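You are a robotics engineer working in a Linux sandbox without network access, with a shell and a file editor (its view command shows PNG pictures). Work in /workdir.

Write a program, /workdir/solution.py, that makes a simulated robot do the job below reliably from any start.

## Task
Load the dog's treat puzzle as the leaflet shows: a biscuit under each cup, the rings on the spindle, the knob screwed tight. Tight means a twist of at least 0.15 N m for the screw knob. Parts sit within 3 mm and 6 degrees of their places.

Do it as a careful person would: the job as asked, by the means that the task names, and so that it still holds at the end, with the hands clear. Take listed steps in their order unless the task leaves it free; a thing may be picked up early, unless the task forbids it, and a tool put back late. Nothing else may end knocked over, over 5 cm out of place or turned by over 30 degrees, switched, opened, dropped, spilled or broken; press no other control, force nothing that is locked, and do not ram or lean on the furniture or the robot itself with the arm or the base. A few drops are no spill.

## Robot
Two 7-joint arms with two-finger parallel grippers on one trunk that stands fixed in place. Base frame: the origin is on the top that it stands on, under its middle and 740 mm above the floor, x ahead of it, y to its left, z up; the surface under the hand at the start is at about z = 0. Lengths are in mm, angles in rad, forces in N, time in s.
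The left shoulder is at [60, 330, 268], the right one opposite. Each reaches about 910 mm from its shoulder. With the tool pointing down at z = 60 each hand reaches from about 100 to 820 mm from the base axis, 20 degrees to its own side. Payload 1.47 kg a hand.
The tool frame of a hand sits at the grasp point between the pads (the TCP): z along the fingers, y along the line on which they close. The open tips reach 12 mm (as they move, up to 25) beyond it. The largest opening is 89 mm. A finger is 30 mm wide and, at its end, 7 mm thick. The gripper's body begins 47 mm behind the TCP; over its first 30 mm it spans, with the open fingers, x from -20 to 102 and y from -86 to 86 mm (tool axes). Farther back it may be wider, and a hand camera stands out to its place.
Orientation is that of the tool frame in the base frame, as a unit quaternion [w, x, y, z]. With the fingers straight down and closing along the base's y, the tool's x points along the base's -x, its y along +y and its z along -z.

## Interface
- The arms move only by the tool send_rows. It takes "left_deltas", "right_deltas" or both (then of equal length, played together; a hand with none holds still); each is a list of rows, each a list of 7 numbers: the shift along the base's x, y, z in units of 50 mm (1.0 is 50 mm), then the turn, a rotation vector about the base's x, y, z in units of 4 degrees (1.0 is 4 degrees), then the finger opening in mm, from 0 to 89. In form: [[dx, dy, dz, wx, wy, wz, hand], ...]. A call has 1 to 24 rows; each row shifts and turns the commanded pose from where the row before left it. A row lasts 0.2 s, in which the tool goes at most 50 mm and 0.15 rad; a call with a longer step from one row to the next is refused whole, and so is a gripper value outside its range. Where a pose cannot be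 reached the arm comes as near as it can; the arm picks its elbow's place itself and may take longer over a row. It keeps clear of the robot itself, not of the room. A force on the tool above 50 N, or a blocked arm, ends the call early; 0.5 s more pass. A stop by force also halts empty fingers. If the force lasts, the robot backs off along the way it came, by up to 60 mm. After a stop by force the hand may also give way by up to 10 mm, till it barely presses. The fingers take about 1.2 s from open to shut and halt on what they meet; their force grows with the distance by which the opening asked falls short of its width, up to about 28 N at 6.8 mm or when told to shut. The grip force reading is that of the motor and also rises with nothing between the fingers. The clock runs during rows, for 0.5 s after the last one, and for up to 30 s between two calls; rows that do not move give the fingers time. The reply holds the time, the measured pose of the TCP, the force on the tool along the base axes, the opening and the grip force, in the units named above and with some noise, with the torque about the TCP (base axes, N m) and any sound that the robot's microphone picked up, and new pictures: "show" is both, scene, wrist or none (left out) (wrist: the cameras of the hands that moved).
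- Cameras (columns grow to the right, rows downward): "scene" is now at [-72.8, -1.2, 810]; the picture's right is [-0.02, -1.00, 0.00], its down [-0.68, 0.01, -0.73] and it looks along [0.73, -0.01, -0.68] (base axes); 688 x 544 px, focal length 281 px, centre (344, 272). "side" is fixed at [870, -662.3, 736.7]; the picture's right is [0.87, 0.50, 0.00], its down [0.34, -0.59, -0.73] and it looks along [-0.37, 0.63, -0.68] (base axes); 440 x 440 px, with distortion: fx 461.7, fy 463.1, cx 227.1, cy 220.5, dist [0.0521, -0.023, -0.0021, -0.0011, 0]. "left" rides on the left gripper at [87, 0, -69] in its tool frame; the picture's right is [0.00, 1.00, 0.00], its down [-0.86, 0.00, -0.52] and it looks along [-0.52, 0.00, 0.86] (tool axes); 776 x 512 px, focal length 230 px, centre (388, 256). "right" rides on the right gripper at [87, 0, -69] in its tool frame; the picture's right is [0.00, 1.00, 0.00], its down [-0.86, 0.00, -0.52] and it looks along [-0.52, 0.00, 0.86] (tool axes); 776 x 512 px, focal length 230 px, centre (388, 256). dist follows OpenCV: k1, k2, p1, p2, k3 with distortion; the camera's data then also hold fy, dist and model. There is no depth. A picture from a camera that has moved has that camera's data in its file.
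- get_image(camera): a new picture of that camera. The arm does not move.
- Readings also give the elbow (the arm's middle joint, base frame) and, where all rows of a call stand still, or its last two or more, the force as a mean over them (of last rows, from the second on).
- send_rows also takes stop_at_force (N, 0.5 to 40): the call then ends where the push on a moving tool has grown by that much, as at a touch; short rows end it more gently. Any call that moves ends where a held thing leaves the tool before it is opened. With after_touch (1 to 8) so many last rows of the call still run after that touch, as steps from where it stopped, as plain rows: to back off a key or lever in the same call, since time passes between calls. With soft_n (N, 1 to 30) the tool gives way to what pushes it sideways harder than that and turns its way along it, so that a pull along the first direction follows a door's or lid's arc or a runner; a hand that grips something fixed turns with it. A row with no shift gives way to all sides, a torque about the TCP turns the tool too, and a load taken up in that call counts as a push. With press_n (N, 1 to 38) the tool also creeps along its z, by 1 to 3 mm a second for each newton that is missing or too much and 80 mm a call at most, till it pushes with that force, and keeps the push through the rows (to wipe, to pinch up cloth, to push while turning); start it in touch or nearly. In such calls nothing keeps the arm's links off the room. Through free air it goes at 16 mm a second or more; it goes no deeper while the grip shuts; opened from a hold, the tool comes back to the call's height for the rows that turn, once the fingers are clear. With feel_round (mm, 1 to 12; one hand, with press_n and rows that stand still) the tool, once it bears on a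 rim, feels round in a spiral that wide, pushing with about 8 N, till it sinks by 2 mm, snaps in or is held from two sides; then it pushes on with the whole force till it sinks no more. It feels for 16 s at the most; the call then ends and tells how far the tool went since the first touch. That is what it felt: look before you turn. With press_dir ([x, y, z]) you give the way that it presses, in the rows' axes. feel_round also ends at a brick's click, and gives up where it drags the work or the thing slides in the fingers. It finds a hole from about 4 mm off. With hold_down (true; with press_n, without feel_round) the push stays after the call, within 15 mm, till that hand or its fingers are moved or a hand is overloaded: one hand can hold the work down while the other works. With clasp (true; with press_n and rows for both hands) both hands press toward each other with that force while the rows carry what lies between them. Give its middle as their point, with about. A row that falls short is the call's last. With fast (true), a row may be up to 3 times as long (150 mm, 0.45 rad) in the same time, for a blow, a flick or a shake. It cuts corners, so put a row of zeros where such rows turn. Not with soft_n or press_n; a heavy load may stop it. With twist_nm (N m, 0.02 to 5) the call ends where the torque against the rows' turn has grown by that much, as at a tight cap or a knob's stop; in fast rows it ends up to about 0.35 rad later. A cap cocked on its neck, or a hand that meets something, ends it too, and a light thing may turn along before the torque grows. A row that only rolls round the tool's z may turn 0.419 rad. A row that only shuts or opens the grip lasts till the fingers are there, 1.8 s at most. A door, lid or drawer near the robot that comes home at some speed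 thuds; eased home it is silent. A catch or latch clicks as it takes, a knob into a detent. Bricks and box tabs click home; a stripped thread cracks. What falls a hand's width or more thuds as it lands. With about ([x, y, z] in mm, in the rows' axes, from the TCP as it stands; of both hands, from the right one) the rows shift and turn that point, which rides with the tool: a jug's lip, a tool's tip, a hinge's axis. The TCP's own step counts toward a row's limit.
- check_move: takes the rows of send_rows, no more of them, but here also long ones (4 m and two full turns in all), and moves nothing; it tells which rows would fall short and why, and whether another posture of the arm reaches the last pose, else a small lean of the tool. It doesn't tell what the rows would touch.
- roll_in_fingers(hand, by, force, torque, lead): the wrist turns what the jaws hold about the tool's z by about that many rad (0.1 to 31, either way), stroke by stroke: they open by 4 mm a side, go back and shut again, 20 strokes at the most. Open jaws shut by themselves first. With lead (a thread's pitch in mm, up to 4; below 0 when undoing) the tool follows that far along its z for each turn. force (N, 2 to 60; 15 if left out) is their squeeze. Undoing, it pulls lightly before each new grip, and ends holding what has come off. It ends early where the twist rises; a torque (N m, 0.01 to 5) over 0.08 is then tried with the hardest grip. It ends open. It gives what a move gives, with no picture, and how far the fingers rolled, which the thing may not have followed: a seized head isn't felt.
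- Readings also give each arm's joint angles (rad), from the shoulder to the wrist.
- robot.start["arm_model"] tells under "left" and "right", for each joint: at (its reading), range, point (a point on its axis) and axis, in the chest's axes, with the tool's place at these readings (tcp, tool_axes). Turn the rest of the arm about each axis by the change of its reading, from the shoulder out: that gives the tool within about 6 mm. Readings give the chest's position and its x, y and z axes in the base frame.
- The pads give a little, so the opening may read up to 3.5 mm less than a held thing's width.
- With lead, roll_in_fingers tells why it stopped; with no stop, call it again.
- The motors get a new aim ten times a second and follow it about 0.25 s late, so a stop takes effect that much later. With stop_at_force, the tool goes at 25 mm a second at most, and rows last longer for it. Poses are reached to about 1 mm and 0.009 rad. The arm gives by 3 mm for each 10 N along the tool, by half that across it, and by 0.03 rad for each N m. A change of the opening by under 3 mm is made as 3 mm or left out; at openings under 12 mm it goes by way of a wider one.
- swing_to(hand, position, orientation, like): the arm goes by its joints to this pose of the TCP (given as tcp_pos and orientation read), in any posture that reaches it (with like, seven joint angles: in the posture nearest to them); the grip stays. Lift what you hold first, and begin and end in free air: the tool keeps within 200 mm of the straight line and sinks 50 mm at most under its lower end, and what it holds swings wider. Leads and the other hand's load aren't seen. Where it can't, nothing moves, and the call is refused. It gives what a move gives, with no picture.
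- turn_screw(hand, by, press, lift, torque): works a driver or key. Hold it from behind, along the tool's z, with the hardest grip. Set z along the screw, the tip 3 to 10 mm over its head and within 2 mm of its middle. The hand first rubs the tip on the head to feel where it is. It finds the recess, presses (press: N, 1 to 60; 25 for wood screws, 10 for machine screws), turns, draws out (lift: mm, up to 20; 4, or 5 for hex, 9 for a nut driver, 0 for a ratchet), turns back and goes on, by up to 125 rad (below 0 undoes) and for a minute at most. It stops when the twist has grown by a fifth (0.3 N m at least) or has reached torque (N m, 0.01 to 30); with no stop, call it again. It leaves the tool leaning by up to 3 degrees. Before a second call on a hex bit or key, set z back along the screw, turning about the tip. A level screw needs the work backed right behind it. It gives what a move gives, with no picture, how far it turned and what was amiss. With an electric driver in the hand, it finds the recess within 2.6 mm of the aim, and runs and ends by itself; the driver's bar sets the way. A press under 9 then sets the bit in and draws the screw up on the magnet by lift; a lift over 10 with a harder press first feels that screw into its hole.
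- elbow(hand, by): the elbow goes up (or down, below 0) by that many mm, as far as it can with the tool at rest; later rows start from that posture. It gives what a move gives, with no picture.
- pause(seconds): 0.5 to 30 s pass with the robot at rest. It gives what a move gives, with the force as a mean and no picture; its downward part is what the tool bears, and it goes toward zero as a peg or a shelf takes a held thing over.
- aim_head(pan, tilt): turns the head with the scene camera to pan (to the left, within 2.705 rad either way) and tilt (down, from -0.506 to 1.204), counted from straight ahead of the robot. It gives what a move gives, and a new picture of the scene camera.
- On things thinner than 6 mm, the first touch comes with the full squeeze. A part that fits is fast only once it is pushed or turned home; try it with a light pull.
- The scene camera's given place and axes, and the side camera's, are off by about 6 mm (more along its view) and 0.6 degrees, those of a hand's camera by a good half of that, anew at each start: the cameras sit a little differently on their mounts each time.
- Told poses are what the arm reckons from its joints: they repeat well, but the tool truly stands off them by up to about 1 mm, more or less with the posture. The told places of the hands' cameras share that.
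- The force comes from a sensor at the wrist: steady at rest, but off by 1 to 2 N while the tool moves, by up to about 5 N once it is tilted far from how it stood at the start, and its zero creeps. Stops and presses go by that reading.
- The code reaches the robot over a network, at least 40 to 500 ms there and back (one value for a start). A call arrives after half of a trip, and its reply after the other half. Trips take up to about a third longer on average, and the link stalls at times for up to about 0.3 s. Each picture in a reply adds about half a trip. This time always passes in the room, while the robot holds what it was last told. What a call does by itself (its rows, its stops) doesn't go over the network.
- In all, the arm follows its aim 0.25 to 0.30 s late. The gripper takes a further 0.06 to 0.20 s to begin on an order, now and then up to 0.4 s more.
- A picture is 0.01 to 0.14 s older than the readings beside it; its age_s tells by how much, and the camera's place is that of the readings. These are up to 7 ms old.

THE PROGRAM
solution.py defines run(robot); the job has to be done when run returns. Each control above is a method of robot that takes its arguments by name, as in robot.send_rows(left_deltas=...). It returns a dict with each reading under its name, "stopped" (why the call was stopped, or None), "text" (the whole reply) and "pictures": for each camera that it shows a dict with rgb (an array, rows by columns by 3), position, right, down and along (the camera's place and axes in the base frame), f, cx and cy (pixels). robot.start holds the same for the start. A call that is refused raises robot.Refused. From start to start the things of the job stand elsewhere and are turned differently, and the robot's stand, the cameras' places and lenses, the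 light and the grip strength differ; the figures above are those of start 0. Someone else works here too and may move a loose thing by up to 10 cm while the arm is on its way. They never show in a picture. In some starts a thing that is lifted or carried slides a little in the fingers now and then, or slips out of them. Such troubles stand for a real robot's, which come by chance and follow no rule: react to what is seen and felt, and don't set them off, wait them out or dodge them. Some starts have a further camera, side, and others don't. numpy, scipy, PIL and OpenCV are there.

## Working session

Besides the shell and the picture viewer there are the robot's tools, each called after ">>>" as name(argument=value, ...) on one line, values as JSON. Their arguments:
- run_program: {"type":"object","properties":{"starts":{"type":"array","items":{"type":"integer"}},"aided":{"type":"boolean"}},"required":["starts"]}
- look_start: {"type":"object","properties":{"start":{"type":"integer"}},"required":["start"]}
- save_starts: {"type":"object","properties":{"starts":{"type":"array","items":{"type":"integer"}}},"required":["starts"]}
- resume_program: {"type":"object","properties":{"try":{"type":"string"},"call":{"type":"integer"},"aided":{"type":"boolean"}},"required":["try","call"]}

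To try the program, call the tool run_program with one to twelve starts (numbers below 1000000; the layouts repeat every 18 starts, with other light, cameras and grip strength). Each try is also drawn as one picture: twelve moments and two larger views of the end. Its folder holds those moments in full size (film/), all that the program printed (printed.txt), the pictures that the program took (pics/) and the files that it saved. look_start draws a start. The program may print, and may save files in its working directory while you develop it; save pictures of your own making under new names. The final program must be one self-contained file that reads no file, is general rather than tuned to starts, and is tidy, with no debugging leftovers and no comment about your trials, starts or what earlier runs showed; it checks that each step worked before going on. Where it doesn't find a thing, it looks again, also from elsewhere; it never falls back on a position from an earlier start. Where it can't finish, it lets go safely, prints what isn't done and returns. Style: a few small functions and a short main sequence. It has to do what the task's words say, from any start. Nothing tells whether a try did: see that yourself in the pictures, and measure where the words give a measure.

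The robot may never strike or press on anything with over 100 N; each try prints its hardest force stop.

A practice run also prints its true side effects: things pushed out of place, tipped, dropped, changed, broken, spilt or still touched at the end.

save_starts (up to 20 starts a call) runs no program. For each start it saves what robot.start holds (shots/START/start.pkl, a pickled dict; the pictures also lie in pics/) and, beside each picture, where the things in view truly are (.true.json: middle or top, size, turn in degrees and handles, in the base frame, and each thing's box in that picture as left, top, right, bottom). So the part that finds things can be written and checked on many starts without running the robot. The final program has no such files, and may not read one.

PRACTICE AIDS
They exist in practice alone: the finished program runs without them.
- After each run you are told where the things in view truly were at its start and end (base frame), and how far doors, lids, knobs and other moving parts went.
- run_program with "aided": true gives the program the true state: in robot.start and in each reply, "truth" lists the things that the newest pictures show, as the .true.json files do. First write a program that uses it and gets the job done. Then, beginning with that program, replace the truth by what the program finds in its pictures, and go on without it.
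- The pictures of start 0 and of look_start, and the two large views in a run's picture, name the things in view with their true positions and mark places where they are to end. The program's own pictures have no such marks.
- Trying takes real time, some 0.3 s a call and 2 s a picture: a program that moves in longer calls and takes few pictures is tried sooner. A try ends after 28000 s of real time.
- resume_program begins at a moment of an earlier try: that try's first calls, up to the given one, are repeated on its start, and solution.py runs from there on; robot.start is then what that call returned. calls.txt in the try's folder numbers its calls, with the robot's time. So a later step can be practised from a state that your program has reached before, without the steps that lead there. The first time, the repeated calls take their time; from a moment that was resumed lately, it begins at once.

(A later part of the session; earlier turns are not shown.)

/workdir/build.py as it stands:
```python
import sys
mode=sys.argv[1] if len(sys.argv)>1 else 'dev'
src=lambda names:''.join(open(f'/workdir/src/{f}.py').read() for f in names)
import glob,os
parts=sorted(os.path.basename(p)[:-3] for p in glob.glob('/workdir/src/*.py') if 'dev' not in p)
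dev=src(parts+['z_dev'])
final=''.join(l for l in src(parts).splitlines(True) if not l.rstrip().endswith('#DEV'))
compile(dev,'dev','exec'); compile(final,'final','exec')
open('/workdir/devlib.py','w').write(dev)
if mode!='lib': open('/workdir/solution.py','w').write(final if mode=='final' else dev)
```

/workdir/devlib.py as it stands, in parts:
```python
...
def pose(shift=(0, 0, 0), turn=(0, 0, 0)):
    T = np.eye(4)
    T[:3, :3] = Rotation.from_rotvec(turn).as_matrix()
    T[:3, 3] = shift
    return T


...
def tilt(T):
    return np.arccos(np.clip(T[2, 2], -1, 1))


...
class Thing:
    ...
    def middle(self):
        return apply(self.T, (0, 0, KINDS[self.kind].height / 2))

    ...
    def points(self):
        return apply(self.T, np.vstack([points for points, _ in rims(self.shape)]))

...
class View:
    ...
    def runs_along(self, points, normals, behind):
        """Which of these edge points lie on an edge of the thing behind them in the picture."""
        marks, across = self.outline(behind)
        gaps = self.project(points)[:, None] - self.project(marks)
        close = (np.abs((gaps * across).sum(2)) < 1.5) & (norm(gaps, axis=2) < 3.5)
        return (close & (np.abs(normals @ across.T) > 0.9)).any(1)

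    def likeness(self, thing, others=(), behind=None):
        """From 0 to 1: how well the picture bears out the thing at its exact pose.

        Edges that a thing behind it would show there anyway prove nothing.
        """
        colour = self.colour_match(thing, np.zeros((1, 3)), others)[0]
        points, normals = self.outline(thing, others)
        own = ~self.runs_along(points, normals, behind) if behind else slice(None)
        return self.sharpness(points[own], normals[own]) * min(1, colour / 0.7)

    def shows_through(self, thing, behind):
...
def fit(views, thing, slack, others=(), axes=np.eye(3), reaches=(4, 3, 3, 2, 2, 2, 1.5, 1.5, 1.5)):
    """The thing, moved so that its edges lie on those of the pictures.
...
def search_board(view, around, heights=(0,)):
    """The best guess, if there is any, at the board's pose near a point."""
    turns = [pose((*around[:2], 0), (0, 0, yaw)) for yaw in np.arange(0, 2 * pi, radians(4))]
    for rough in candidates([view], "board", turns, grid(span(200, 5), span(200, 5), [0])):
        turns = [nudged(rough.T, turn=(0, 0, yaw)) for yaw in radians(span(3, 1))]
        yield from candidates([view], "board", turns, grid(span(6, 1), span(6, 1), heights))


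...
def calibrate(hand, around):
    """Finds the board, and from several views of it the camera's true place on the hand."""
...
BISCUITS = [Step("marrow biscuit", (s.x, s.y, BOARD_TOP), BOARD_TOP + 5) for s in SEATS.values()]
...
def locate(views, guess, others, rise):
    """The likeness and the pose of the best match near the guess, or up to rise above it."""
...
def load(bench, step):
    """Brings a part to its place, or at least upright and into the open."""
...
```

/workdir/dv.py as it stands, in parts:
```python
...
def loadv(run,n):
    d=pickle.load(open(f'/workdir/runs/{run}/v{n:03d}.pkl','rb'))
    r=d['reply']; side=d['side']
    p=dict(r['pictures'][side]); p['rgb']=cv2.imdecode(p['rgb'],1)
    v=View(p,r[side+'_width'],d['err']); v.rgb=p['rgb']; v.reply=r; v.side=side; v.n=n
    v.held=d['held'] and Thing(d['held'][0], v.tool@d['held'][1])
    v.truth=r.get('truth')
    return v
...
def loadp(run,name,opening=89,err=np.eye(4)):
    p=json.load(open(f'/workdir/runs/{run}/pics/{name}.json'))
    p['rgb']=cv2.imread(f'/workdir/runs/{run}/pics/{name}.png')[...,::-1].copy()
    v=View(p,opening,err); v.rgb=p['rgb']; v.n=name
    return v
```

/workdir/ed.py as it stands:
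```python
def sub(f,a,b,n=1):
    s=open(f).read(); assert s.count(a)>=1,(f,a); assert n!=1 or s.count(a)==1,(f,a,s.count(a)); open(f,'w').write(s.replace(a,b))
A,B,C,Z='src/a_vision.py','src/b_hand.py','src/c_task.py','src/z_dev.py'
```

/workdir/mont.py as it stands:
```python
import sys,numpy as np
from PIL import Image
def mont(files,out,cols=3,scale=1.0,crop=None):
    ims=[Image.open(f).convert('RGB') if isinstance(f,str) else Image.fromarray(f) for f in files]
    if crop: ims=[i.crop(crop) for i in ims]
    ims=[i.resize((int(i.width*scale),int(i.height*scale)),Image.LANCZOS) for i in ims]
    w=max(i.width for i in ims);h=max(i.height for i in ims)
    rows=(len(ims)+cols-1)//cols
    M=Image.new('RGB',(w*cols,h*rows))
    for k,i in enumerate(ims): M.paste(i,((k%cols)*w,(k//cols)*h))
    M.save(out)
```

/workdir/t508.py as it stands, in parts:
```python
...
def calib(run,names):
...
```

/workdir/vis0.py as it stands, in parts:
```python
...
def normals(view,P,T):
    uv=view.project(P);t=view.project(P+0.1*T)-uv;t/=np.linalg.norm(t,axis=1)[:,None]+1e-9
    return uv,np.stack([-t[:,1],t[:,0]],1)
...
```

```bash
cd /workdir && cat > t2.py <<'EOF'
import sys,glob,os
from dv import *
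import devlib as N
N.log=lambda *a:None
from t508 import calib
class Fake:
    sign=1
    def __init__(s,run,names): s.run,s.names,s.camera_error=run,iter(names),np.eye(4)
    def travel(s,T): pass
    def look(s): return loadp(s.run,next(s.names),89,s.camera_error)
if sys.argv[1]=='0':
    h=Fake('039_start509',[f'{n:03d}_left' for n in range(5,51,3)])
    for k in range(2):
        try: print('509 calibration',k,calibrate(h,(500,-50,0)).middle)
        except Trouble as t: print('509 calibration',k,t,'error kept:',not np.allclose(h.camera_error,np.eye(4)))
for run in [f'039_start{n}' for n in (500,501,502,503,504,505,506,507,510,511)][int(sys.argv[1])::2]:
    names=sorted(os.path.basename(p)[:-5] for p in glob.glob(f'runs/{run}/pics/*.json') if not os.path.basename(p).startswith('000'))
    r=[n for n in names if 'right' in n]
    err,b=calib(run,r[:4])
    tool=lambda n:(lambda p:np.array(p['position']))(json.load(open(f'runs/{run}/pics/{n}.json')))
    out=[];prev=None
    for n in r[5:48]:
        v=loadp(run,n,33,err)
        if prev and abs(v.tool[2,3]-150)<3 and abs(prev.tool[2,3]-150)<3:
            mid=(v.tool[:2,3]+prev.tool[:2,3])/2
            for s in BISCUITS:
                g=Thing(s.kind,b.T@pose(s.place))
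                if norm(g.middle[:2]-mid)<8 and len(out)<8:
                    l,p=locate([prev,v],g,[b],5); out.append(f'{l:.2f}/{np.degrees(tilt(p.T)):.0f}')
        prev=v
    print(run,*out,flush=True)
EOF
(OMP_NUM_THREADS=1 timeout 550 python3 t2.py 0 > n0.txt 2>&1 & OMP_NUM_THREADS=1 timeout 550 python3 t2.py 1 > n1.txt 2>&1; wait); cat n0.txt n1.txt; grep -h "locate.*marrow" runs/040_*/log.txt | cut -c1-170 | awk '$8+0>25 || 1' | head -24
```

```text
509 calibration 0 the puzzle board has moved between the views error kept: False
509 calibration 1 [546.09 -10.17  45.55]
039_start500 0.61/2 0.62/0 0.58/2 0.61/1 0.65/1 0.63/1 0.64/1 0.21/62
039_start502 0.62/0 0.25/89 0.25/93 0.67/0 0.61/1 0.68/1
039_start504 0.65/1 0.65/0 0.64/0 0.65/1 0.64/1 0.67/1 0.62/0
039_start506 0.66/0 0.63/1 0.67/1 0.63/1 0.66/0 0.62/1 0.64/1
039_start510 0.62/1 0.66/0 0.66/0 0.62/1 0.59/0 0.65/1 0.64/0
039_start501 0.68/1 0.65/1 0.62/1 0.67/0 0.66/1 0.61/1
039_start503 0.66/1 0.64/1 0.62/0 0.66/0 0.64/0
039_start505 0.64/0 0.65/1 0.60/1 0.65/1 0.64/1
039_start507 0.64/0 0.66/0 0.65/1
039_start511 0.67/1 0.64/1 0.66/2
   locate (v11 v12) marrow biscuit [550.45 -330.38 14.20] moved [0.49 0.14 0.29] tilt 0.64 like 0.77 TRUE [-0.45 0.38 -0.20] tilt 0
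   locate (v17 v18) marrow biscuit [451.47 -157.98 31.43] moved [0.98 0.28 0.58] tilt 0.42 like 0.62 TRUE [-0.47 -0.02 -0.43] tilt 0
   locate (v19 v20) marrow biscuit [550.47 -280.35 14.70] moved [0.72 -0.07 1.08] tilt 0.97 like 0.77 TRUE [-0.47 0.35 -0.70] tilt 0
   locate (v24 v25) marrow biscuit [430.00 36.57 31.22] moved [0.73 0.00 0.32] tilt 1.49 like 0.64 TRUE [-1.00 0.43 -0.22] tilt 0
   locate (v26 v27) marrow biscuit [550.15 -380.33 14.20] moved [0.02 0.31 0.32] tilt 0.81 like 0.76 TRUE [-0.15 0.33 -0.20] tilt 0
   locate (v31 v32) marrow biscuit [535.25 -148.63 31.48] moved [0.84 0.58 0.60] tilt 0.58 like 0.63 TRUE [-1.25 0.63 -0.48] tilt 0
   locate (v33 v34) marrow biscuit [550.28 -430.33 13.98] moved [-0.11 0.42 0.26] tilt 0.56 like 0.76 TRUE [-0.28 0.33 0.02] tilt 0
   locate (v38 v39) marrow biscuit [513.00 45.98 31.59] moved [0.14 0.29 0.66] tilt 0.74 like 0.65 TRUE [-1.00 0.02 -0.59] tilt 0
   locate (v40 v41) marrow biscuit [451.36 -158.14 31.50] moved [0.92 0.23 0.73] tilt 0.60 like 0.63 TRUE [-0.36 0.14 -0.50] tilt 0
   locate (v42 v43) marrow biscuit [429.92 36.36 30.90] moved [0.74 0.04 0.13] tilt 2.14 like 0.64 TRUE [-0.92 0.64 0.10] tilt 0
   locate (v44 v45) marrow biscuit [534.87 -148.65 31.24] moved [0.74 0.50 0.45] tilt 0.72 like 0.62 TRUE [-0.87 0.65 -0.24] tilt 0
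   locate (v11 v12) marrow biscuit [588.03 -298.75 14.28] moved [-0.40 0.20 0.21] tilt 0.27 like 0.73 TRUE [-1.03 0.75 -0.28] tilt 0
   locate (v16 v17) marrow biscuit [600.86 -48.48 31.05] moved [-0.40 0.64 0.58] tilt 0.93 like 0.59 TRUE [0.14 0.48 -0.05] tilt 0
   locate (v18 v19) marrow biscuit [587.14 -248.77 13.77] moved [-1.09 0.17 -0.19] tilt 0.63 like 0.75 TRUE [-0.14 0.77 0.23] tilt 0
   locate (v23 v24) marrow biscuit [420.21 -121.82 31.21] moved [0.63 0.66 0.92] tilt 1.50 like 0.57 TRUE [-0.21 0.82 -0.21] tilt 0
   locate (v25 v26) marrow biscuit [589.25 -398.61 14.07] moved [0.66 0.51 0.43] tilt 0.28 like 0.75 TRUE [-0.25 0.61 -0.07] tilt 0
   locate (v30 v31) marrow biscuit [570.42 29.20 31.75] moved [0.15 0.27 0.91] tilt 0.97 like 0.62 TRUE [-0.42 -0.20 -0.75] tilt 0
   locate (v32 v33) marrow biscuit [588.64 -348.64 14.05] moved [0.10 0.34 -0.10] tilt 0.42 like 0.76 TRUE [-0.64 0.64 -0.05] tilt 0
   locate (v38 v39) marrow biscuit [388.37 -44.27 31.70] moved [0.42 0.55 1.09] tilt 0.97 like 0.56 TRUE [-0.37 0.27 -0.70] tilt 0
   locate (v38 v39 v40 v41) marrow biscuit [388.52 -44.26 31.66] moved [0.57 0.55 1.05] tilt 0.50 like 0.59 TRUE [-0.52 0.26 -0.66] tilt 0
   locate (v42 v43) marrow biscuit [601.02 -48.23 32.00] moved [-0.42 0.87 1.16] tilt 1.51 like 0.57 TRUE [-0.02 0.23 -1.00] tilt 0
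   locate (v44 v45) marrow biscuit [420.51 -122.12 31.25] moved [1.01 0.30 0.73] tilt 0.80 like 0.62 TRUE [-0.51 1.12 -0.25] tilt 0
   locate (v46 v47) marrow biscuit [566.55 28.57 31.68] moved [-3.88 -0.22 1.02] tilt 25.43 like 0.57 TRUE [3.45 0.43 -0.68] tilt 0
   locate (v48 v49) marrow biscuit [571.43 28.44 30.95] moved [4.87 -0.13 -0.74] tilt 0.54 like 0.66 TRUE [-1.43 0.56 0.05] tilt 0
```

```bash
cd /workdir && python3 - <<'EOF'
from ed import *
sub(A,'''        own = ~self.runs_along(points, normals, behind) if behind else slice(None)
        return self.sharpness(points[own], normals[own]) * min(1, colour / 0.7)
''','''        sharpness = self.sharpness(points, normals)
        if behind:
            own = ~self.runs_along(points, normals, behind)
            sharpness = min(sharpness, 1.25 * self.sharpness(points[own], normals[own]))
        return sharpness * min(1, colour / 0.7)
''')
sub(A,"Edges that a thing behind it would show there anyway prove nothing.","It must not rest on edges that a thing behind it would show there anyway.")
EOF
python3 build.py lib; cat > t3.py <<'EOF'
from dv import *
import devlib as N
N.log=lambda *a:None
for a,p in ((46,(570.4,29.2,31)),(38,(388.4,-44.3,31)),(23,(420,-122,31)),(42,(601,-48,31))):
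    views=[loadv('040_start509',a),loadv('040_start509',a+1)]; p=np.array(p)
    b=fit(views,next(search_board(views[0],p)),(3,3,.7,.15,.15,2))
    g=min((Thing(s.kind,b.T@pose(s.place)) for s in BISCUITS),key=lambda t:norm(t.middle-p))
    l,t=locate(views,g,[b],5); print(a,round(l,2),np.degrees(tilt(t.T)).round(1))
EOF
python3 t3.py; python3 tpos.py ph; python3 t508.py | grep -v "locate\|calib" | cut -c1-60
(OMP_NUM_THREADS=1 timeout 400 python3 t2.py 0 > n0.txt 2>&1 & OMP_NUM_THREADS=1 timeout 400 python3 t2.py 1 > n1.txt 2>&1; wait); cat n0.txt n1.txt
```

```text
46 0.63 0.5
38 0.64 1.0
23 0.61 1.5
42 0.66 1.5
019_start12 16 old 0.50 new 0.21
019_start5 14 old 0.00 new 0.00
019_start5 25 old 0.00 new 0.00
019_start5 95 old 0.00 new 0.00
019_start9 16 old 0.03 new 0.03
022_start14 14 old 0.48 new 0.34
022_start7 23 old 0.00 new 0.00
074_right 2 0.33 [100.    41.92  28.16] [100.    41.92  17.8
074_right 4 0.28 [98.67 39.77 28.3 ] [98.67 39.77 18.12] 91.
086_left 2 0.04 [95.22 37.76 26.64] [95.22 37.76 14.58] 20.0
086_left 4 0.18 [97.46 40.96 28.89] [97.46 40.96 15.39] 54.0
102_left 2 0.0 [95.31 33.56 28.11] [95.31 33.56 18.65] 1.0 [
102_left 4 0.01 [96.9  41.41 32.  ] [96.9  41.41 22.22] 3.0 
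509 calibration 0 the puzzle board has moved between the views error kept: False
509 calibration 1 [546.09 -10.17  45.55]
039_start500 0.66/2 0.66/0 0.63/2 0.65/1 0.67/1 0.67/1 0.66/1 0.19/62
039_start502 0.67/0 0.31/89 0.31/93 0.67/0 0.68/1 0.68/1
039_start504 0.70/1 0.68/0 0.70/0 0.70/1 0.69/1 0.70/1 0.70/0
039_start506 0.69/0 0.69/1 0.70/1 0.67/1 0.67/0 0.69/1 0.68/1
039_start510 0.67/1 0.70/0 0.67/0 0.67/1 0.66/0 0.70/1 0.67/0
039_start501 0.69/1 0.67/1 0.66/1 0.68/0 0.67/1 0.66/1
039_start503 0.68/1 0.67/1 0.68/0 0.67/0 0.67/0
039_start505 0.67/0 0.67/1 0.65/1 0.66/1 0.67/1
039_start507 0.67/0 0.68/0 0.67/1
039_start511 0.72/1 0.71/1 0.69/2
```

```bash
cd /workdir && python3 build.py final && awk 'length>100' solution.py; grep -n "DEV\|log(\|dev_" solution.py; python3 -c "import solution" && cp solution.py sol_final4.py && md5sum solution.py
```

```text
f671ca98db9c5ed1b8aa93982c31ff15  solution.py
```

>>> run_program(starts=[612,613,614,615,616,617,618,619,620,621,622,623])

```text
start 612: the program ran to its end; ended at 1024 s after 470 calls; force stops 0; side effects: none; picture: runs/041_start612/film.png
truly, at the start (base frame, mm): puzzle board middle [493.0, -83.0, 46.0], turned 173.0 degrees; marrow biscuit middle [560.0, -416.0, 14.0], turned 107.0 degrees; red puzzle cup middle [476.0, 158.0, 28.0], turned 119.0 degrees; marrow biscuit middle [545.0, -369.0, 14.0], turned 107.0 degrees; yellow puzzle cup middle [471.0, 241.0, 28.0], turned 115.0 degrees; marrow biscuit middle [531.0, -321.0, 14.0], turned 107.0 degrees; green puzzle cup middle [466.0, 306.0, 28.0], turned 80.0 degrees; marrow biscuit middle [516.0, -273.0, 14.0], turned 107.0 degrees; blue puzzle cup middle [458.0, 369.0, 28.0], turned 120.0 degrees; ring biscuit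 middle [481.0, -404.0, 10.0], turned 107.0 degrees; chew ring middle [552.0, 172.0, 10.0], turned -18.0 degrees; ring biscuit middle [457.0, -328.0, 10.0], turned 107.0 degrees; chew ring middle [545.0, 275.0, 10.0], turned 95.0 degrees; screw knob middle [537.0, 360.0, 18.0], turned 95.0 degrees; treat tray middle [500.0, -356.0, 7.0], turned 107.0 degrees; leaflet middle [219.0, -17.0, 133.0], turned 89.0 degrees
truly, at the end (base frame, mm): puzzle board middle [491.0, -83.0, 46.0], turned 173.0 degrees; marrow biscuit middle [594.0, -54.0, 31.0], turned 171.0 degrees; red puzzle cup middle [584.0, -137.0, 45.0], turned 97.0 degrees; marrow biscuit middle [400.0, -30.0, 31.0], turned 145.0 degrees; yellow puzzle cup middle [389.0, -113.0, 45.0], turned 83.0 degrees; marrow biscuit middle [389.0, -113.0, 31.0], turned 175.0 degrees; green puzzle cup middle [594.0, -54.0, 45.0], turned 52.0 degrees; marrow biscuit middle [584.0, -138.0, 31.0], turned 160.0 degrees; blue puzzle cup middle [397.0, -30.0, 45.0], turned 101.0 degrees; ring biscuit middle [493.0, -82.0, 57.0], turned 146.0 degrees; chew ring middle [492.0, -83.0, 45.0], turned 20.0 degrees; ring biscuit middle [493.0, -83.0, 33.0], turned 132.0 degrees; chew ring middle [492.0, -83.0, 69.0], turned 61.0 degrees; screw knob middle [491.0, -83.0, 89.0], turned 26.0 degrees; treat tray middle [500.0, -356.0, 7.0], turned 107.0 degrees; parts tray middle [508.0, 277.0, 7.0], turned 95.0 degrees
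Trying again, as the marrow biscuit is not where it was.
The puzzle is loaded and its knob is tight.

start 613: the program ran to its end; ended at 1122 s after 454 calls; force stops 0; side effects: none; picture: runs/041_start613/film.png
truly, at the start (base frame, mm): puzzle board middle [483.0, -11.0, 46.0], turned -165.0 degrees; marrow biscuit middle [487.0, -419.0, 14.0], turned 75.0 degrees; red puzzle cup middle [450.0, 174.0, 28.0], turned 90.0 degrees; marrow biscuit middle [500.0, -370.0, 14.0], turned 75.0 degrees; yellow puzzle cup middle [450.0, 239.0, 28.0], turned 110.0 degrees; marrow biscuit middle [513.0, -322.0, 14.0], turned 75.0 degrees; green puzzle cup middle [450.0, 304.0, 28.0], turned 75.0 degrees; marrow biscuit middle [526.0, -274.0, 14.0], turned 75.0 degrees; blue puzzle cup middle [448.0, 368.0, 28.0], turned 115.0 degrees; ring biscuit middle [427.0, -366.0, 10.0], turned 75.0 degrees; chew ring middle [530.0, 168.0, 10.0], turned 163.0 degrees; ring biscuit middle [448.0, -289.0, 10.0], turned 75.0 degrees; chew ring middle [526.0, 266.0, 10.0], turned 90.0 degrees; screw knob middle [526.0, 352.0, 18.0], turned 90.0 degrees; leaflet middle [189.0, -7.0, 133.0], turned 86.0 degrees; treat tray middle [468.0, -336.0, 7.0], turned 75.0 degrees
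truly, at the end (base frame, mm): puzzle board middle [482.0, -11.0, 46.0], turned -165.0 degrees; marrow biscuit middle [398.0, -77.0, 31.0], turned 126.0 degrees; red puzzle cup middle [587.0, -26.0, 45.0], turned 90.0 degrees; marrow biscuit middle [566.0, 55.0, 31.0], turned 75.0 degrees; yellow puzzle cup middle [398.0, -76.0, 45.0], turned 105.0 degrees; marrow biscuit middle [376.0, 5.0, 31.0], turned 138.0 degrees; green puzzle cup middle [566.0, 55.0, 45.0], turned 75.0 degrees; marrow biscuit middle [588.0, -26.0, 31.0], turned 75.0 degrees; blue puzzle cup middle [375.0, 5.0, 45.0], turned 51.0 degrees; ring biscuit middle [482.0, -11.0, 57.0], turned 114.0 degrees; chew ring middle [482.0, -11.0, 45.0], turned -167.0 degrees; ring biscuit middle [482.0, -11.0, 33.0], turned 105.0 degrees; chew ring middle [481.0, -11.0, 69.0], turned 63.0 degrees; screw knob middle [482.0, -11.0, 89.0], turned 31.0 degrees; treat tray middle [468.0, -336.0, 7.0], turned 75.0 degrees; parts tray middle [490.0, 272.0, 7.0], turned 90.0 degrees
Trying again, as the marrow biscuit is not where it was.
The puzzle is loaded and its knob is tight.

start 614: the program ran to its end; ended at 1055 s after 431 calls; force stops 0; side effects: none; picture: runs/041_start614/film.png
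truly, at the start (base frame, mm): puzzle board middle [458.0, -55.0, 46.0], turned 96.0 degrees; marrow biscuit middle [497.0, -429.0, 14.0], turned 92.0 degrees; red puzzle cup middle [450.0, 174.0, 28.0], turned 90.0 degrees; marrow biscuit middle [495.0, -379.0, 14.0], turned 92.0 degrees; yellow puzzle cup middle [450.0, 239.0, 28.0], turned 110.0 degrees; marrow biscuit middle [493.0, -329.0, 14.0], turned 92.0 degrees; green puzzle cup middle [450.0, 304.0, 28.0], turned 75.0 degrees; marrow biscuit middle [491.0, -279.0, 14.0], turned 92.0 degrees; blue puzzle cup middle [448.0, 368.0, 28.0], turned 115.0 degrees; ring biscuit middle [423.0, -397.0, 10.0], turned 92.0 degrees; chew ring middle [526.0, 184.0, 10.0], turned 90.0 degrees; ring biscuit middle [420.0, -317.0, 10.0], turned 92.0 degrees; chew ring middle [526.0, 266.0, 10.0], turned 90.0 degrees; screw knob middle [526.0, 352.0, 18.0], turned 90.0 degrees; parts tray middle [490.0, 272.0, 7.0], turned 90.0 degrees; leaflet middle [190.0, 3.0, 133.0], turned 89.0 degrees
truly, at the end (base frame, mm): puzzle board middle [458.0, -55.0, 46.0], turned 95.0 degrees; marrow biscuit middle [491.0, 47.0, 31.0], turned 128.0 degrees; red puzzle cup middle [425.0, -157.0, 45.0], turned 81.0 degrees; marrow biscuit middle [509.0, -148.0, 31.0], turned 158.0 degrees; yellow puzzle cup middle [407.0, 39.0, 45.0], turned 95.0 degrees; marrow biscuit middle [425.0, -158.0, 31.0], turned 113.0 degrees; green puzzle cup middle [509.0, -149.0, 45.0], turned 36.0 degrees; marrow biscuit middle [406.0, 39.0, 31.0], turned 128.0 degrees; blue puzzle cup middle [488.0, 46.0, 45.0], turned 95.0 degrees; ring biscuit middle [459.0, -54.0, 33.0], turned 127.0 degrees; chew ring middle [457.0, -55.0, 45.0], turned 95.0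 degrees; ring biscuit middle [458.0, -55.0, 57.0], turned 126.0 degrees; chew ring middle [458.0, -55.0, 69.0], turned 49.0 degrees; screw knob middle [458.0, -55.0, 89.0], turned 37.0 degrees; treat tray middle [454.0, -356.0, 7.0], turned 92.0 degrees; parts tray middle [490.0, 272.0, 7.0], turned 90.0 degrees
The puzzle is loaded and its knob is tight.

start 615: the program ran to its end; ended at 1090 s after 437 calls; force stops 0; side effects: none; picture: runs/041_start615/film.png
truly, at the start (base frame, mm): puzzle board middle [480.0, -24.0, 46.0], turned -160.0 degrees; marrow biscuit middle [472.0, -426.0, 14.0], turned 74.0 degrees; red puzzle cup middle [432.0, 157.0, 28.0], turned -169.0 degrees; marrow biscuit middle [486.0, -378.0, 14.0], turned 74.0 degrees; yellow puzzle cup middle [437.0, 241.0, 28.0], turned 106.0 degrees; marrow biscuit middle [501.0, -330.0, 14.0], turned 74.0 degrees; green puzzle cup middle [442.0, 306.0, 28.0], turned 71.0 degrees; marrow biscuit middle [515.0, -282.0, 14.0], turned 74.0 degrees; blue puzzle cup middle [444.0, 370.0, 28.0], turned 111.0 degrees; ring biscuit middle [413.0, -372.0, 10.0], turned 74.0 degrees; chew ring middle [519.0, 160.0, 10.0], turned 131.0 degrees; ring biscuit middle [436.0, -295.0, 10.0], turned 74.0 degrees; chew ring middle [515.0, 263.0, 10.0], turned 86.0 degrees; screw knob middle [521.0, 349.0, 18.0], turned 86.0 degrees; parts tray middle [479.0, 271.0, 7.0], turned 86.0 degrees; leaflet middle [192.0, -65.0, 133.0], turned 91.0 degrees
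truly, at the end (base frame, mm): puzzle board middle [479.0, -25.0, 46.0], turned -160.0 degrees; marrow biscuit middle [373.0, -19.0, 31.0], turned 139.0 degrees; red puzzle cup middle [585.0, -30.0, 45.0], turned -178.0 degrees; marrow biscuit middle [557.0, 49.0, 31.0], turned 79.0 degrees; yellow puzzle cup middle [402.0, -99.0, 45.0], turned 20.0 degrees; marrow biscuit middle [402.0, -98.0, 31.0], turned 79.0 degrees; green puzzle cup middle [556.0, 49.0, 45.0], turned 21.0 degrees; marrow biscuit middle [586.0, -30.0, 31.0], turned 52.0 degrees; blue puzzle cup middle [371.0, -18.0, 45.0], turned 56.0 degrees; ring biscuit middle [480.0, -25.0, 33.0], turned 123.0 degrees; chew ring middle [479.0, -25.0, 45.0], turned 151.0 degrees; ring biscuit middle [479.0, -25.0, 57.0], turned 108.0 degrees; chew ring middle [479.0, -25.0, 69.0], turned 45.0 degrees; screw knob middle [479.0, -25.0, 89.0], turned 37.0 degrees; treat tray middle [455.0, -342.0, 7.0], turned 74.0 degrees; parts tray middle [479.0, 271.0, 7.0], turned 86.0 degrees
Trying again, as the marrow biscuit is not where it was.
The puzzle is loaded and its knob is tight.

start 616: the program ran to its end; ended at 1012 s after 423 calls; force stops 0; side effects: none; picture: runs/041_start616/film.png
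truly, at the start (base frame, mm): puzzle board middle [481.0, -56.0, 46.0], turned 96.0 degrees; marrow biscuit middle [550.0, -430.0, 14.0], turned 90.0 degrees; red puzzle cup middle [423.0, 179.0, 28.0], turned 68.0 degrees; marrow biscuit middle [550.0, -380.0, 14.0], turned 90.0 degrees; yellow puzzle cup middle [435.0, 242.0, 28.0], turned 107.0 degrees; marrow biscuit middle [550.0, -330.0, 14.0], turned 90.0 degrees; green puzzle cup middle [438.0, 306.0, 28.0], turned 72.0 degrees; marrow biscuit middle [550.0, -280.0, 14.0], turned 90.0 degrees; blue puzzle cup middle [439.0, 370.0, 28.0], turned 112.0 degrees; ring biscuit middle [478.0, -395.0, 10.0], turned 90.0 degrees; chew ring middle [516.0, 163.0, 10.0], turned 65.0 degrees; ring biscuit middle [478.0, -315.0, 10.0], turned 90.0 degrees; chew ring middle [512.0, 265.0, 10.0], turned 87.0 degrees; screw knob middle [516.0, 350.0, 18.0], turned 87.0 degrees; treat tray middle [510.0, -355.0, 7.0], turned 90.0 degrees; leaflet middle [208.0, -25.0, 133.0], turned 105.0 degrees
truly, at the end (base frame, mm): puzzle board middle [480.0, -56.0, 46.0], turned 96.0 degrees; marrow biscuit middle [512.0, 46.0, 31.0], turned 126.0 degrees; red puzzle cup middle [448.0, -157.0, 45.0], turned 30.0 degrees; marrow biscuit middle [429.0, 37.0, 31.0], turned -174.0 degrees; yellow puzzle cup middle [429.0, 37.0, 45.0], turned 95.0 degrees; marrow biscuit middle [532.0, -149.0, 31.0], turned 111.0 degrees; green puzzle cup middle [531.0, -149.0, 45.0], turned 36.0 degrees; marrow biscuit middle [450.0, -157.0, 31.0], turned 66.0 degrees; blue puzzle cup middle [509.0, 46.0, 45.0], turned 96.0 degrees; ring biscuit middle [480.0, -55.0, 57.0], turned 125.0 degrees; chew ring middle [480.0, -56.0, 45.0], turned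 85.0 degrees; ring biscuit middle [480.0, -56.0, 33.0], turned 126.0 degrees; chew ring middle [480.0, -56.0, 69.0], turned 51.0 degrees; screw knob middle [480.0, -56.0, 89.0], turned 32.0 degrees; treat tray middle [510.0, -355.0, 7.0], turned 90.0 degrees; parts tray middle [476.0, 272.0, 7.0], turned 87.0 degrees
The puzzle is loaded and its knob is tight.

start 617: the program ran to its end; ended at 979 s after 408 calls; force stops 0; side effects: none; picture: runs/041_start617/film.png
truly, at the start (base frame, mm): puzzle board middle [494.0, -46.0, 46.0], turned -158.0 degrees; marrow biscuit middle [589.0, -398.0, 14.0], turned 91.0 degrees; red puzzle cup middle [477.0, 176.0, 28.0], turned 85.0 degrees; marrow biscuit middle [588.0, -348.0, 14.0], turned 91.0 degrees; yellow puzzle cup middle [482.0, 241.0, 28.0], turned 105.0 degrees; marrow biscuit middle [587.0, -298.0, 14.0], turned 91.0 degrees; green puzzle cup middle [488.0, 306.0, 28.0], turned 70.0 degrees; marrow biscuit middle [587.0, -248.0, 14.0], turned 91.0 degrees; blue puzzle cup middle [491.0, 370.0, 28.0], turned 110.0 degrees; ring biscuit middle [516.0, -364.0, 10.0], turned 91.0 degrees; chew ring middle [554.0, 180.0, 10.0], turned 85.0 degrees; ring biscuit middle [515.0, -284.0, 10.0], turned 91.0 degrees; chew ring middle [560.0, 262.0, 10.0], turned 85.0 degrees; screw knob middle [567.0, 348.0, 18.0], turned 85.0 degrees; parts tray middle [525.0, 271.0, 7.0], turned 85.0 degrees; leaflet middle [205.0, -23.0, 133.0], turned 92.0 degrees
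truly, at the end (base frame, mm): puzzle board middle [493.0, -46.0, 46.0], turned -158.0 degrees; marrow biscuit middle [387.0, -43.0, 31.0], turned 127.0 degrees; red puzzle cup middle [600.0, -49.0, 45.0], turned 63.0 degrees; marrow biscuit middle [570.0, 30.0, 31.0], turned 127.0 degrees; yellow puzzle cup middle [418.0, -121.0, 45.0], turned 22.0 degrees; marrow biscuit middle [418.0, -121.0, 31.0], turned 127.0 degrees; green puzzle cup middle [569.0, 29.0, 45.0], turned 20.0 degrees; marrow biscuit middle [600.0, -49.0, 31.0], turned 67.0 degrees; blue puzzle cup middle [385.0, -41.0, 45.0], turned 58.0 degrees; ring biscuit middle [494.0, -46.0, 33.0], turned 127.0 degrees; chew ring middle [494.0, -46.0, 45.0], turned 92.0 degrees; ring biscuit middle [495.0, -46.0, 57.0], turned 112.0 degrees; chew ring middle [493.0, -45.0, 69.0], turned 46.0 degrees; screw knob middle [493.0, -46.0, 89.0], turned 35.0 degrees; treat tray middle [548.0, -324.0, 7.0], turned 91.0 degrees; parts tray middle [525.0, 271.0, 7.0], turned 85.0 degrees
The puzzle is loaded and its knob is tight.

start 618: the program ran to its end; ended at 1112 s after 512 calls; force stops 0; side effects: none; picture: runs/041_start618/film.png
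truly, at the start (base frame, mm): puzzle board middle [476.0, -51.0, 46.0], turned 97.0 degrees; marrow biscuit middle [596.0, -429.0, 14.0], turned 116.0 degrees; red puzzle cup middle [500.0, 174.0, 28.0], turned 90.0 degrees; marrow biscuit middle [575.0, -384.0, 14.0], turned 116.0 degrees; yellow puzzle cup middle [500.0, 239.0, 28.0], turned 110.0 degrees; marrow biscuit middle [553.0, -339.0, 14.0], turned 116.0 degrees; green puzzle cup middle [500.0, 304.0, 28.0], turned 75.0 degrees; marrow biscuit middle [531.0, -294.0, 14.0], turned 116.0 degrees; blue puzzle cup middle [498.0, 368.0, 28.0], turned 115.0 degrees; ring biscuit middle [516.0, -429.0, 10.0], turned 116.0 degrees; chew ring middle [576.0, 184.0, 10.0], turned 90.0 degrees; ring biscuit middle [482.0, -357.0, 10.0], turned 116.0 degrees; chew ring middle [576.0, 266.0, 10.0], turned 90.0 degrees; screw knob middle [576.0, 352.0, 18.0], turned 90.0 degrees; leaflet middle [245.0, 4.0, 133.0], turned 92.0 degrees; parts tray middle [540.0, 272.0, 7.0], turned 90.0 degrees
truly, at the end (base frame, mm): puzzle board middle [475.0, -51.0, 46.0], turned 96.0 degrees; marrow biscuit middle [506.0, 51.0, 31.0], turned -178.0 degrees; red puzzle cup middle [445.0, -154.0, 45.0], turned 41.0 degrees; marrow biscuit middle [529.0, -144.0, 31.0], turned 167.0 degrees; yellow puzzle cup middle [422.0, 41.0, 45.0], turned 96.0 degrees; marrow biscuit middle [422.0, 42.0, 31.0], turned -178.0 degrees; green puzzle cup middle [529.0, -144.0, 45.0], turned 37.0 degrees; marrow biscuit middle [445.0, -153.0, 31.0], turned -163.0 degrees; blue puzzle cup middle [504.0, 50.0, 45.0], turned 97.0 degrees; ring biscuit middle [477.0, -51.0, 57.0], turned 152.0 degrees; chew ring middle [476.0, -51.0, 45.0], turned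 82.0 degrees; ring biscuit middle [477.0, -51.0, 33.0], turned 152.0 degrees; chew ring middle [476.0, -52.0, 69.0], turned 51.0 degrees; screw knob middle [475.0, -51.0, 89.0], turned 34.0 degrees; treat tray middle [528.0, -379.0, 7.0], turned 116.0 degrees; parts tray middle [540.0, 272.0, 7.0], turned 90.0 degrees
Trying again, as the marrow biscuit is not where it was.
Trying again, as the fingers missed the ring biscuit.
The puzzle is loaded and its knob is tight.

start 619: the program ran to its end; ended at 1022 s after 422 calls; force stops 0; side effects: none; picture: runs/041_start619/film.png
truly, at the start (base frame, mm): puzzle board middle [548.0, -98.0, 46.0], turned -10.0 degrees; marrow biscuit middle [622.0, -476.0, 14.0], turned 88.0 degrees; red puzzle cup middle [511.0, 127.0, 28.0], turned 88.0 degrees; marrow biscuit middle [624.0, -426.0, 14.0], turned 88.0 degrees; yellow puzzle cup middle [513.0, 192.0, 28.0], turned 108.0 degrees; marrow biscuit middle [626.0, -376.0, 14.0], turned 88.0 degrees; green puzzle cup middle [516.0, 257.0, 28.0], turned 73.0 degrees; marrow biscuit middle [628.0, -326.0, 14.0], turned 88.0 degrees; blue puzzle cup middle [516.0, 321.0, 28.0], turned 113.0 degrees; ring biscuit middle [551.0, -438.0, 10.0], turned 88.0 degrees; chew ring middle [587.0, 135.0, 10.0], turned 88.0 degrees; ring biscuit middle [554.0, -358.0, 10.0], turned 88.0 degrees; chew ring middle [590.0, 217.0, 10.0], turned 88.0 degrees; screw knob middle [593.0, 303.0, 18.0], turned 88.0 degrees; white t-shirt middle [185.0, -594.0, 39.0], its own corners (two of the hem, then the upper outer ends) [[307.0, -602.0, 7.0], [158.0, -583.0, 6.0], [179.0, -651.0, 6.0], [223.0, -618.0, 11.0]], the middle of its top edge [227.0, -620.0,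 31.0], 18% lying open; small grey basket middle [190.0, -590.0, 30.0], turned 180.0 degrees
truly, at the end (base frame, mm): puzzle board middle [546.0, -100.0, 46.0], turned -8.0 degrees; marrow biscuit middle [649.0, -72.0, 31.0], turned 170.0 degrees; red puzzle cup middle [455.0, -45.0, 45.0], turned 80.0 degrees; marrow biscuit middle [443.0, -128.0, 31.0], turned 169.0 degrees; yellow puzzle cup middle [649.0, -72.0, 45.0], turned 82.0 degrees; marrow biscuit middle [639.0, -155.0, 31.0], turned 110.0 degrees; green puzzle cup middle [444.0, -128.0, 45.0], turned 52.0 degrees; marrow biscuit middle [456.0, -45.0, 31.0], turned 124.0 degrees; blue puzzle cup middle [636.0, -154.0, 45.0], turned 64.0 degrees; ring biscuit middle [547.0, -100.0, 33.0], turned 125.0 degrees; chew ring middle [547.0, -100.0, 45.0], turned 95.0 degrees; ring biscuit middle [547.0, -100.0, 57.0], turned 125.0 degrees; chew ring middle [546.0, -100.0, 69.0], turned 50.0 degrees; screw knob middle [546.0, -100.0, 89.0], turned 23.0 degrees; treat tray middle [585.0, -399.0, 7.0], turned 88.0 degrees; parts tray middle [554.0, 224.0, 7.0], turned 88.0 degrees
The puzzle is loaded and its knob is tight.

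start 620: the program ran to its end; ended at 988 s after 418 calls; force stops 0; side effects: none; picture: runs/041_start620/film.png
truly, at the start (base frame, mm): puzzle board middle [484.0, -45.0, 46.0], turned 24.0 degrees; marrow biscuit middle [549.0, -411.0, 14.0], turned 93.0 degrees; red puzzle cup middle [480.0, 177.0, 28.0], turned 88.0 degrees; marrow biscuit middle [546.0, -361.0, 14.0], turned 93.0 degrees; yellow puzzle cup middle [482.0, 242.0, 28.0], turned 108.0 degrees; marrow biscuit middle [543.0, -311.0, 14.0], turned 93.0 degrees; green puzzle cup middle [484.0, 307.0, 28.0], turned 73.0 degrees; marrow biscuit middle [540.0, -261.0, 14.0], turned 93.0 degrees; blue puzzle cup middle [484.0, 371.0, 28.0], turned 113.0 degrees; ring biscuit middle [475.0, -380.0, 10.0], turned 93.0 degrees; chew ring middle [556.0, 184.0, 10.0], turned 88.0 degrees; ring biscuit middle [470.0, -301.0, 10.0], turned 93.0 degrees; chew ring middle [559.0, 266.0, 10.0], turned 88.0 degrees; screw knob middle [561.0, 352.0, 18.0], turned 88.0 degrees; parts tray middle [523.0, 273.0, 7.0], turned 88.0 degrees; leaflet middle [193.0, -66.0, 133.0], turned 92.0 degrees
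truly, at the end (base frame, mm): puzzle board middle [482.0, -45.0, 46.0], turned 24.0 degrees; marrow biscuit middle [590.0, -44.0, 31.0], turned 118.0 degrees; red puzzle cup middle [375.0, -46.0, 45.0], turned 36.0 degrees; marrow biscuit middle [555.0, 33.0, 31.0], turned 177.0 degrees; yellow puzzle cup middle [555.0, 33.0, 45.0], turned 114.0 degrees; marrow biscuit middle [409.0, -122.0, 31.0], turned 117.0 degrees; green puzzle cup middle [410.0, -123.0, 45.0], turned 24.0 degrees; marrow biscuit middle [377.0, -45.0, 31.0], turned 87.0 degrees; blue puzzle cup middle [586.0, -44.0, 45.0], turned 96.0 degrees; ring biscuit middle [482.0, -44.0, 57.0], turned 132.0 degrees; chew ring middle [482.0, -45.0, 69.0], turned 97.0 degrees; ring biscuit middle [482.0, -44.0, 33.0], turned 117.0 degrees; chew ring middle [482.0, -45.0, 45.0], turned 52.0 degrees; screw knob middle [482.0, -45.0, 89.0], turned 32.0 degrees; treat tray middle [505.0, -339.0, 7.0], turned 93.0 degrees; parts tray middle [523.0, 273.0, 7.0], turned 88.0 degrees
The puzzle is loaded and its knob is tight.

start 621: the program ran to its end; ended at 1047 s after 474 calls; force stops 0; side effects: none; picture: runs/041_start621/film.png
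truly, at the start (base frame, mm): puzzle board middle [473.0, -93.0, 46.0], turned 171.0 degrees; marrow biscuit middle [532.0, -428.0, 14.0], turned 93.0 degrees; red puzzle cup middle [426.0, 89.0, 24.0], turned 172.0 degrees; marrow biscuit middle [529.0, -378.0, 14.0], turned 93.0 degrees; yellow puzzle cup middle [467.0, 241.0, 28.0], turned 114.0 degrees; marrow biscuit middle [526.0, -329.0, 14.0], turned 93.0 degrees; green puzzle cup middle [462.0, 306.0, 28.0], turned 79.0 degrees; marrow biscuit middle [523.0, -279.0, 14.0], turned 93.0 degrees; blue puzzle cup middle [455.0, 369.0, 28.0], turned 119.0 degrees; ring biscuit middle [458.0, -398.0, 10.0], turned 93.0 degrees; chew ring middle [456.0, 163.0, 10.0], turned 8.0 degrees; ring biscuit middle [453.0, -318.0, 10.0], turned 93.0 degrees; chew ring middle [541.0, 273.0, 10.0], turned 94.0 degrees; screw knob middle [535.0, 359.0, 18.0], turned 94.0 degrees; leaflet middle [197.0, -62.0, 133.0], turned 89.0 degrees; parts tray middle [504.0, 277.0, 7.0], turned 94.0 degrees
truly, at the end (base frame, mm): puzzle board middle [472.0, -93.0, 46.0], turned 171.0 degrees; marrow biscuit middle [563.0, -149.0, 31.0], turned 92.0 degrees; red puzzle cup middle [563.0, -150.0, 45.0], turned 148.0 degrees; marrow biscuit middle [383.0, -36.0, 31.0], turned 145.0 degrees; yellow puzzle cup middle [369.0, -119.0, 45.0], turned 81.0 degrees; marrow biscuit middle [577.0, -66.0, 31.0], turned 114.0 degrees; green puzzle cup middle [576.0, -67.0, 45.0], turned 49.0 degrees; marrow biscuit middle [370.0, -119.0, 31.0], turned 130.0 degrees; blue puzzle cup middle [379.0, -37.0, 45.0], turned 99.0 degrees; ring biscuit middle [473.0, -94.0, 33.0], turned 129.0 degrees; chew ring middle [472.0, -94.0, 69.0], turned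 -76.0 degrees; ring biscuit middle [473.0, -93.0, 57.0], turned 113.0 degrees; chew ring middle [472.0, -94.0, 45.0], turned 55.0 degrees; screw knob middle [472.0, -93.0, 89.0], turned 32.0 degrees; treat tray middle [487.0, -356.0, 7.0], turned 93.0 degrees; parts tray middle [508.0, 281.0, 7.0], turned 95.0 degrees
Trying again, as the marrow biscuit is not where it was.
The puzzle is loaded and its knob is tight.

start 622: the program ran to its end; ended at 1253 s after 460 calls; force stops 0; side effects: none; picture: runs/041_start622/film.png
truly, at the start (base frame, mm): puzzle board middle [425.0, -60.0, 46.0], turned 95.0 degrees; marrow biscuit middle [512.0, -430.0, 14.0], turned 91.0 degrees; red puzzle cup middle [450.0, 174.0, 28.0], turned 90.0 degrees; marrow biscuit middle [511.0, -380.0, 14.0], turned 91.0 degrees; yellow puzzle cup middle [450.0, 239.0, 28.0], turned 110.0 degrees; marrow biscuit middle [510.0, -330.0, 14.0], turned 91.0 degrees; green puzzle cup middle [450.0, 304.0, 28.0], turned 75.0 degrees; marrow biscuit middle [510.0, -280.0, 14.0], turned 91.0 degrees; blue puzzle cup middle [448.0, 368.0, 28.0], turned 115.0 degrees; ring biscuit middle [439.0, -396.0, 10.0], turned 91.0 degrees; chew ring middle [526.0, 184.0, 10.0], turned 90.0 degrees; ring biscuit middle [438.0, -316.0, 10.0], turned 91.0 degrees; chew ring middle [526.0, 266.0, 10.0], turned 90.0 degrees; screw knob middle [526.0, 352.0, 18.0], turned 90.0 degrees; treat tray middle [471.0, -355.0, 7.0], turned 91.0 degrees; parts tray middle [490.0, 272.0, 7.0], turned 90.0 degrees
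truly, at the end (base frame, mm): puzzle board middle [424.0, -60.0, 46.0], turned 96.0 degrees; marrow biscuit middle [373.0, 34.0, 31.0], turned 142.0 degrees; red puzzle cup middle [392.0, -162.0, 45.0], turned 66.0 degrees; marrow biscuit middle [392.0, -162.0, 31.0], turned 112.0 degrees; yellow puzzle cup middle [373.0, 34.0, 45.0], turned 96.0 degrees; marrow biscuit middle [476.0, -153.0, 31.0], turned 112.0 degrees; green puzzle cup middle [475.0, -154.0, 45.0], turned 36.0 degrees; marrow biscuit middle [456.0, 42.0, 31.0], turned 127.0 degrees; blue puzzle cup middle [453.0, 42.0, 45.0], turned 96.0 degrees; ring biscuit middle [425.0, -60.0, 57.0], turned 145.0 degrees; chew ring middle [423.0, -60.0, 69.0], turned 89.0 degrees; ring biscuit middle [423.0, -60.0, 33.0], turned 127.0 degrees; chew ring middle [423.0, -60.0, 45.0], turned 37.0 degrees; screw knob middle [424.0, -60.0, 89.0], turned 25.0 degrees; treat tray middle [471.0, -355.0, 7.0], turned 91.0 degrees; parts tray middle [490.0, 272.0, 7.0], turned 90.0 degrees
The puzzle is loaded and its knob is tight.

start 623: the program ran to its end; ended at 1013 s after 416 calls; force stops 0; side effects: none; picture: runs/041_start623/film.png
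truly, at the start (base frame, mm): puzzle board middle [488.0, -106.0, 46.0], turned 83.0 degrees; marrow biscuit middle [585.0, -482.0, 14.0], turned 94.0 degrees; red puzzle cup middle [501.0, 127.0, 28.0], turned 91.0 degrees; marrow biscuit middle [582.0, -432.0, 14.0], turned 94.0 degrees; yellow puzzle cup middle [499.0, 192.0, 28.0], turned 111.0 degrees; marrow biscuit middle [578.0, -382.0, 14.0], turned 94.0 degrees; green puzzle cup middle [498.0, 257.0, 28.0], turned 76.0 degrees; marrow biscuit middle [575.0, -332.0, 14.0], turned 94.0 degrees; blue puzzle cup middle [494.0, 321.0, 28.0], turned 116.0 degrees; ring biscuit middle [511.0, -452.0, 10.0], turned 94.0 degrees; chew ring middle [592.0, 130.0, 10.0], turned 15.0 degrees; ring biscuit middle [505.0, -372.0, 10.0], turned 94.0 degrees; chew ring middle [574.0, 221.0, 10.0], turned 91.0 degrees; screw knob middle [572.0, 307.0, 18.0], turned 91.0 degrees; leaflet middle [269.0, -126.0, 133.0], turned 89.0 degrees; parts tray middle [538.0, 226.0, 7.0], turned 91.0 degrees
truly, at the end (base frame, mm): puzzle board middle [487.0, -106.0, 46.0], turned 83.0 degrees; marrow biscuit middle [517.0, -208.0, 31.0], turned 102.0 degrees; red puzzle cup middle [433.0, -198.0, 45.0], turned 69.0 degrees; marrow biscuit middle [434.0, -197.0, 31.0], turned 162.0 degrees; yellow puzzle cup middle [458.0, -3.0, 45.0], turned 83.0 degrees; marrow biscuit middle [458.0, -2.0, 31.0], turned 176.0 degrees; green puzzle cup middle [517.0, -208.0, 45.0], turned 23.0 degrees; marrow biscuit middle [540.0, -13.0, 31.0], turned 117.0 degrees; blue puzzle cup middle [538.0, -13.0, 45.0], turned 83.0 degrees; ring biscuit middle [488.0, -105.0, 33.0], turned 146.0 degrees; chew ring middle [487.0, -106.0, 45.0], turned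 7.0 degrees; ring biscuit middle [487.0, -105.0, 57.0], turned 132.0 degrees; chew ring middle [487.0, -106.0, 69.0], turned 55.0 degrees; screw knob middle [487.0, -106.0, 89.0], turned 18.0 degrees; treat tray middle [540.0, -410.0, 7.0], turned 94.0 degrees; parts tray middle [538.0, 226.0, 7.0], turned 91.0 degrees
The puzzle is loaded and its knob is tight.
```

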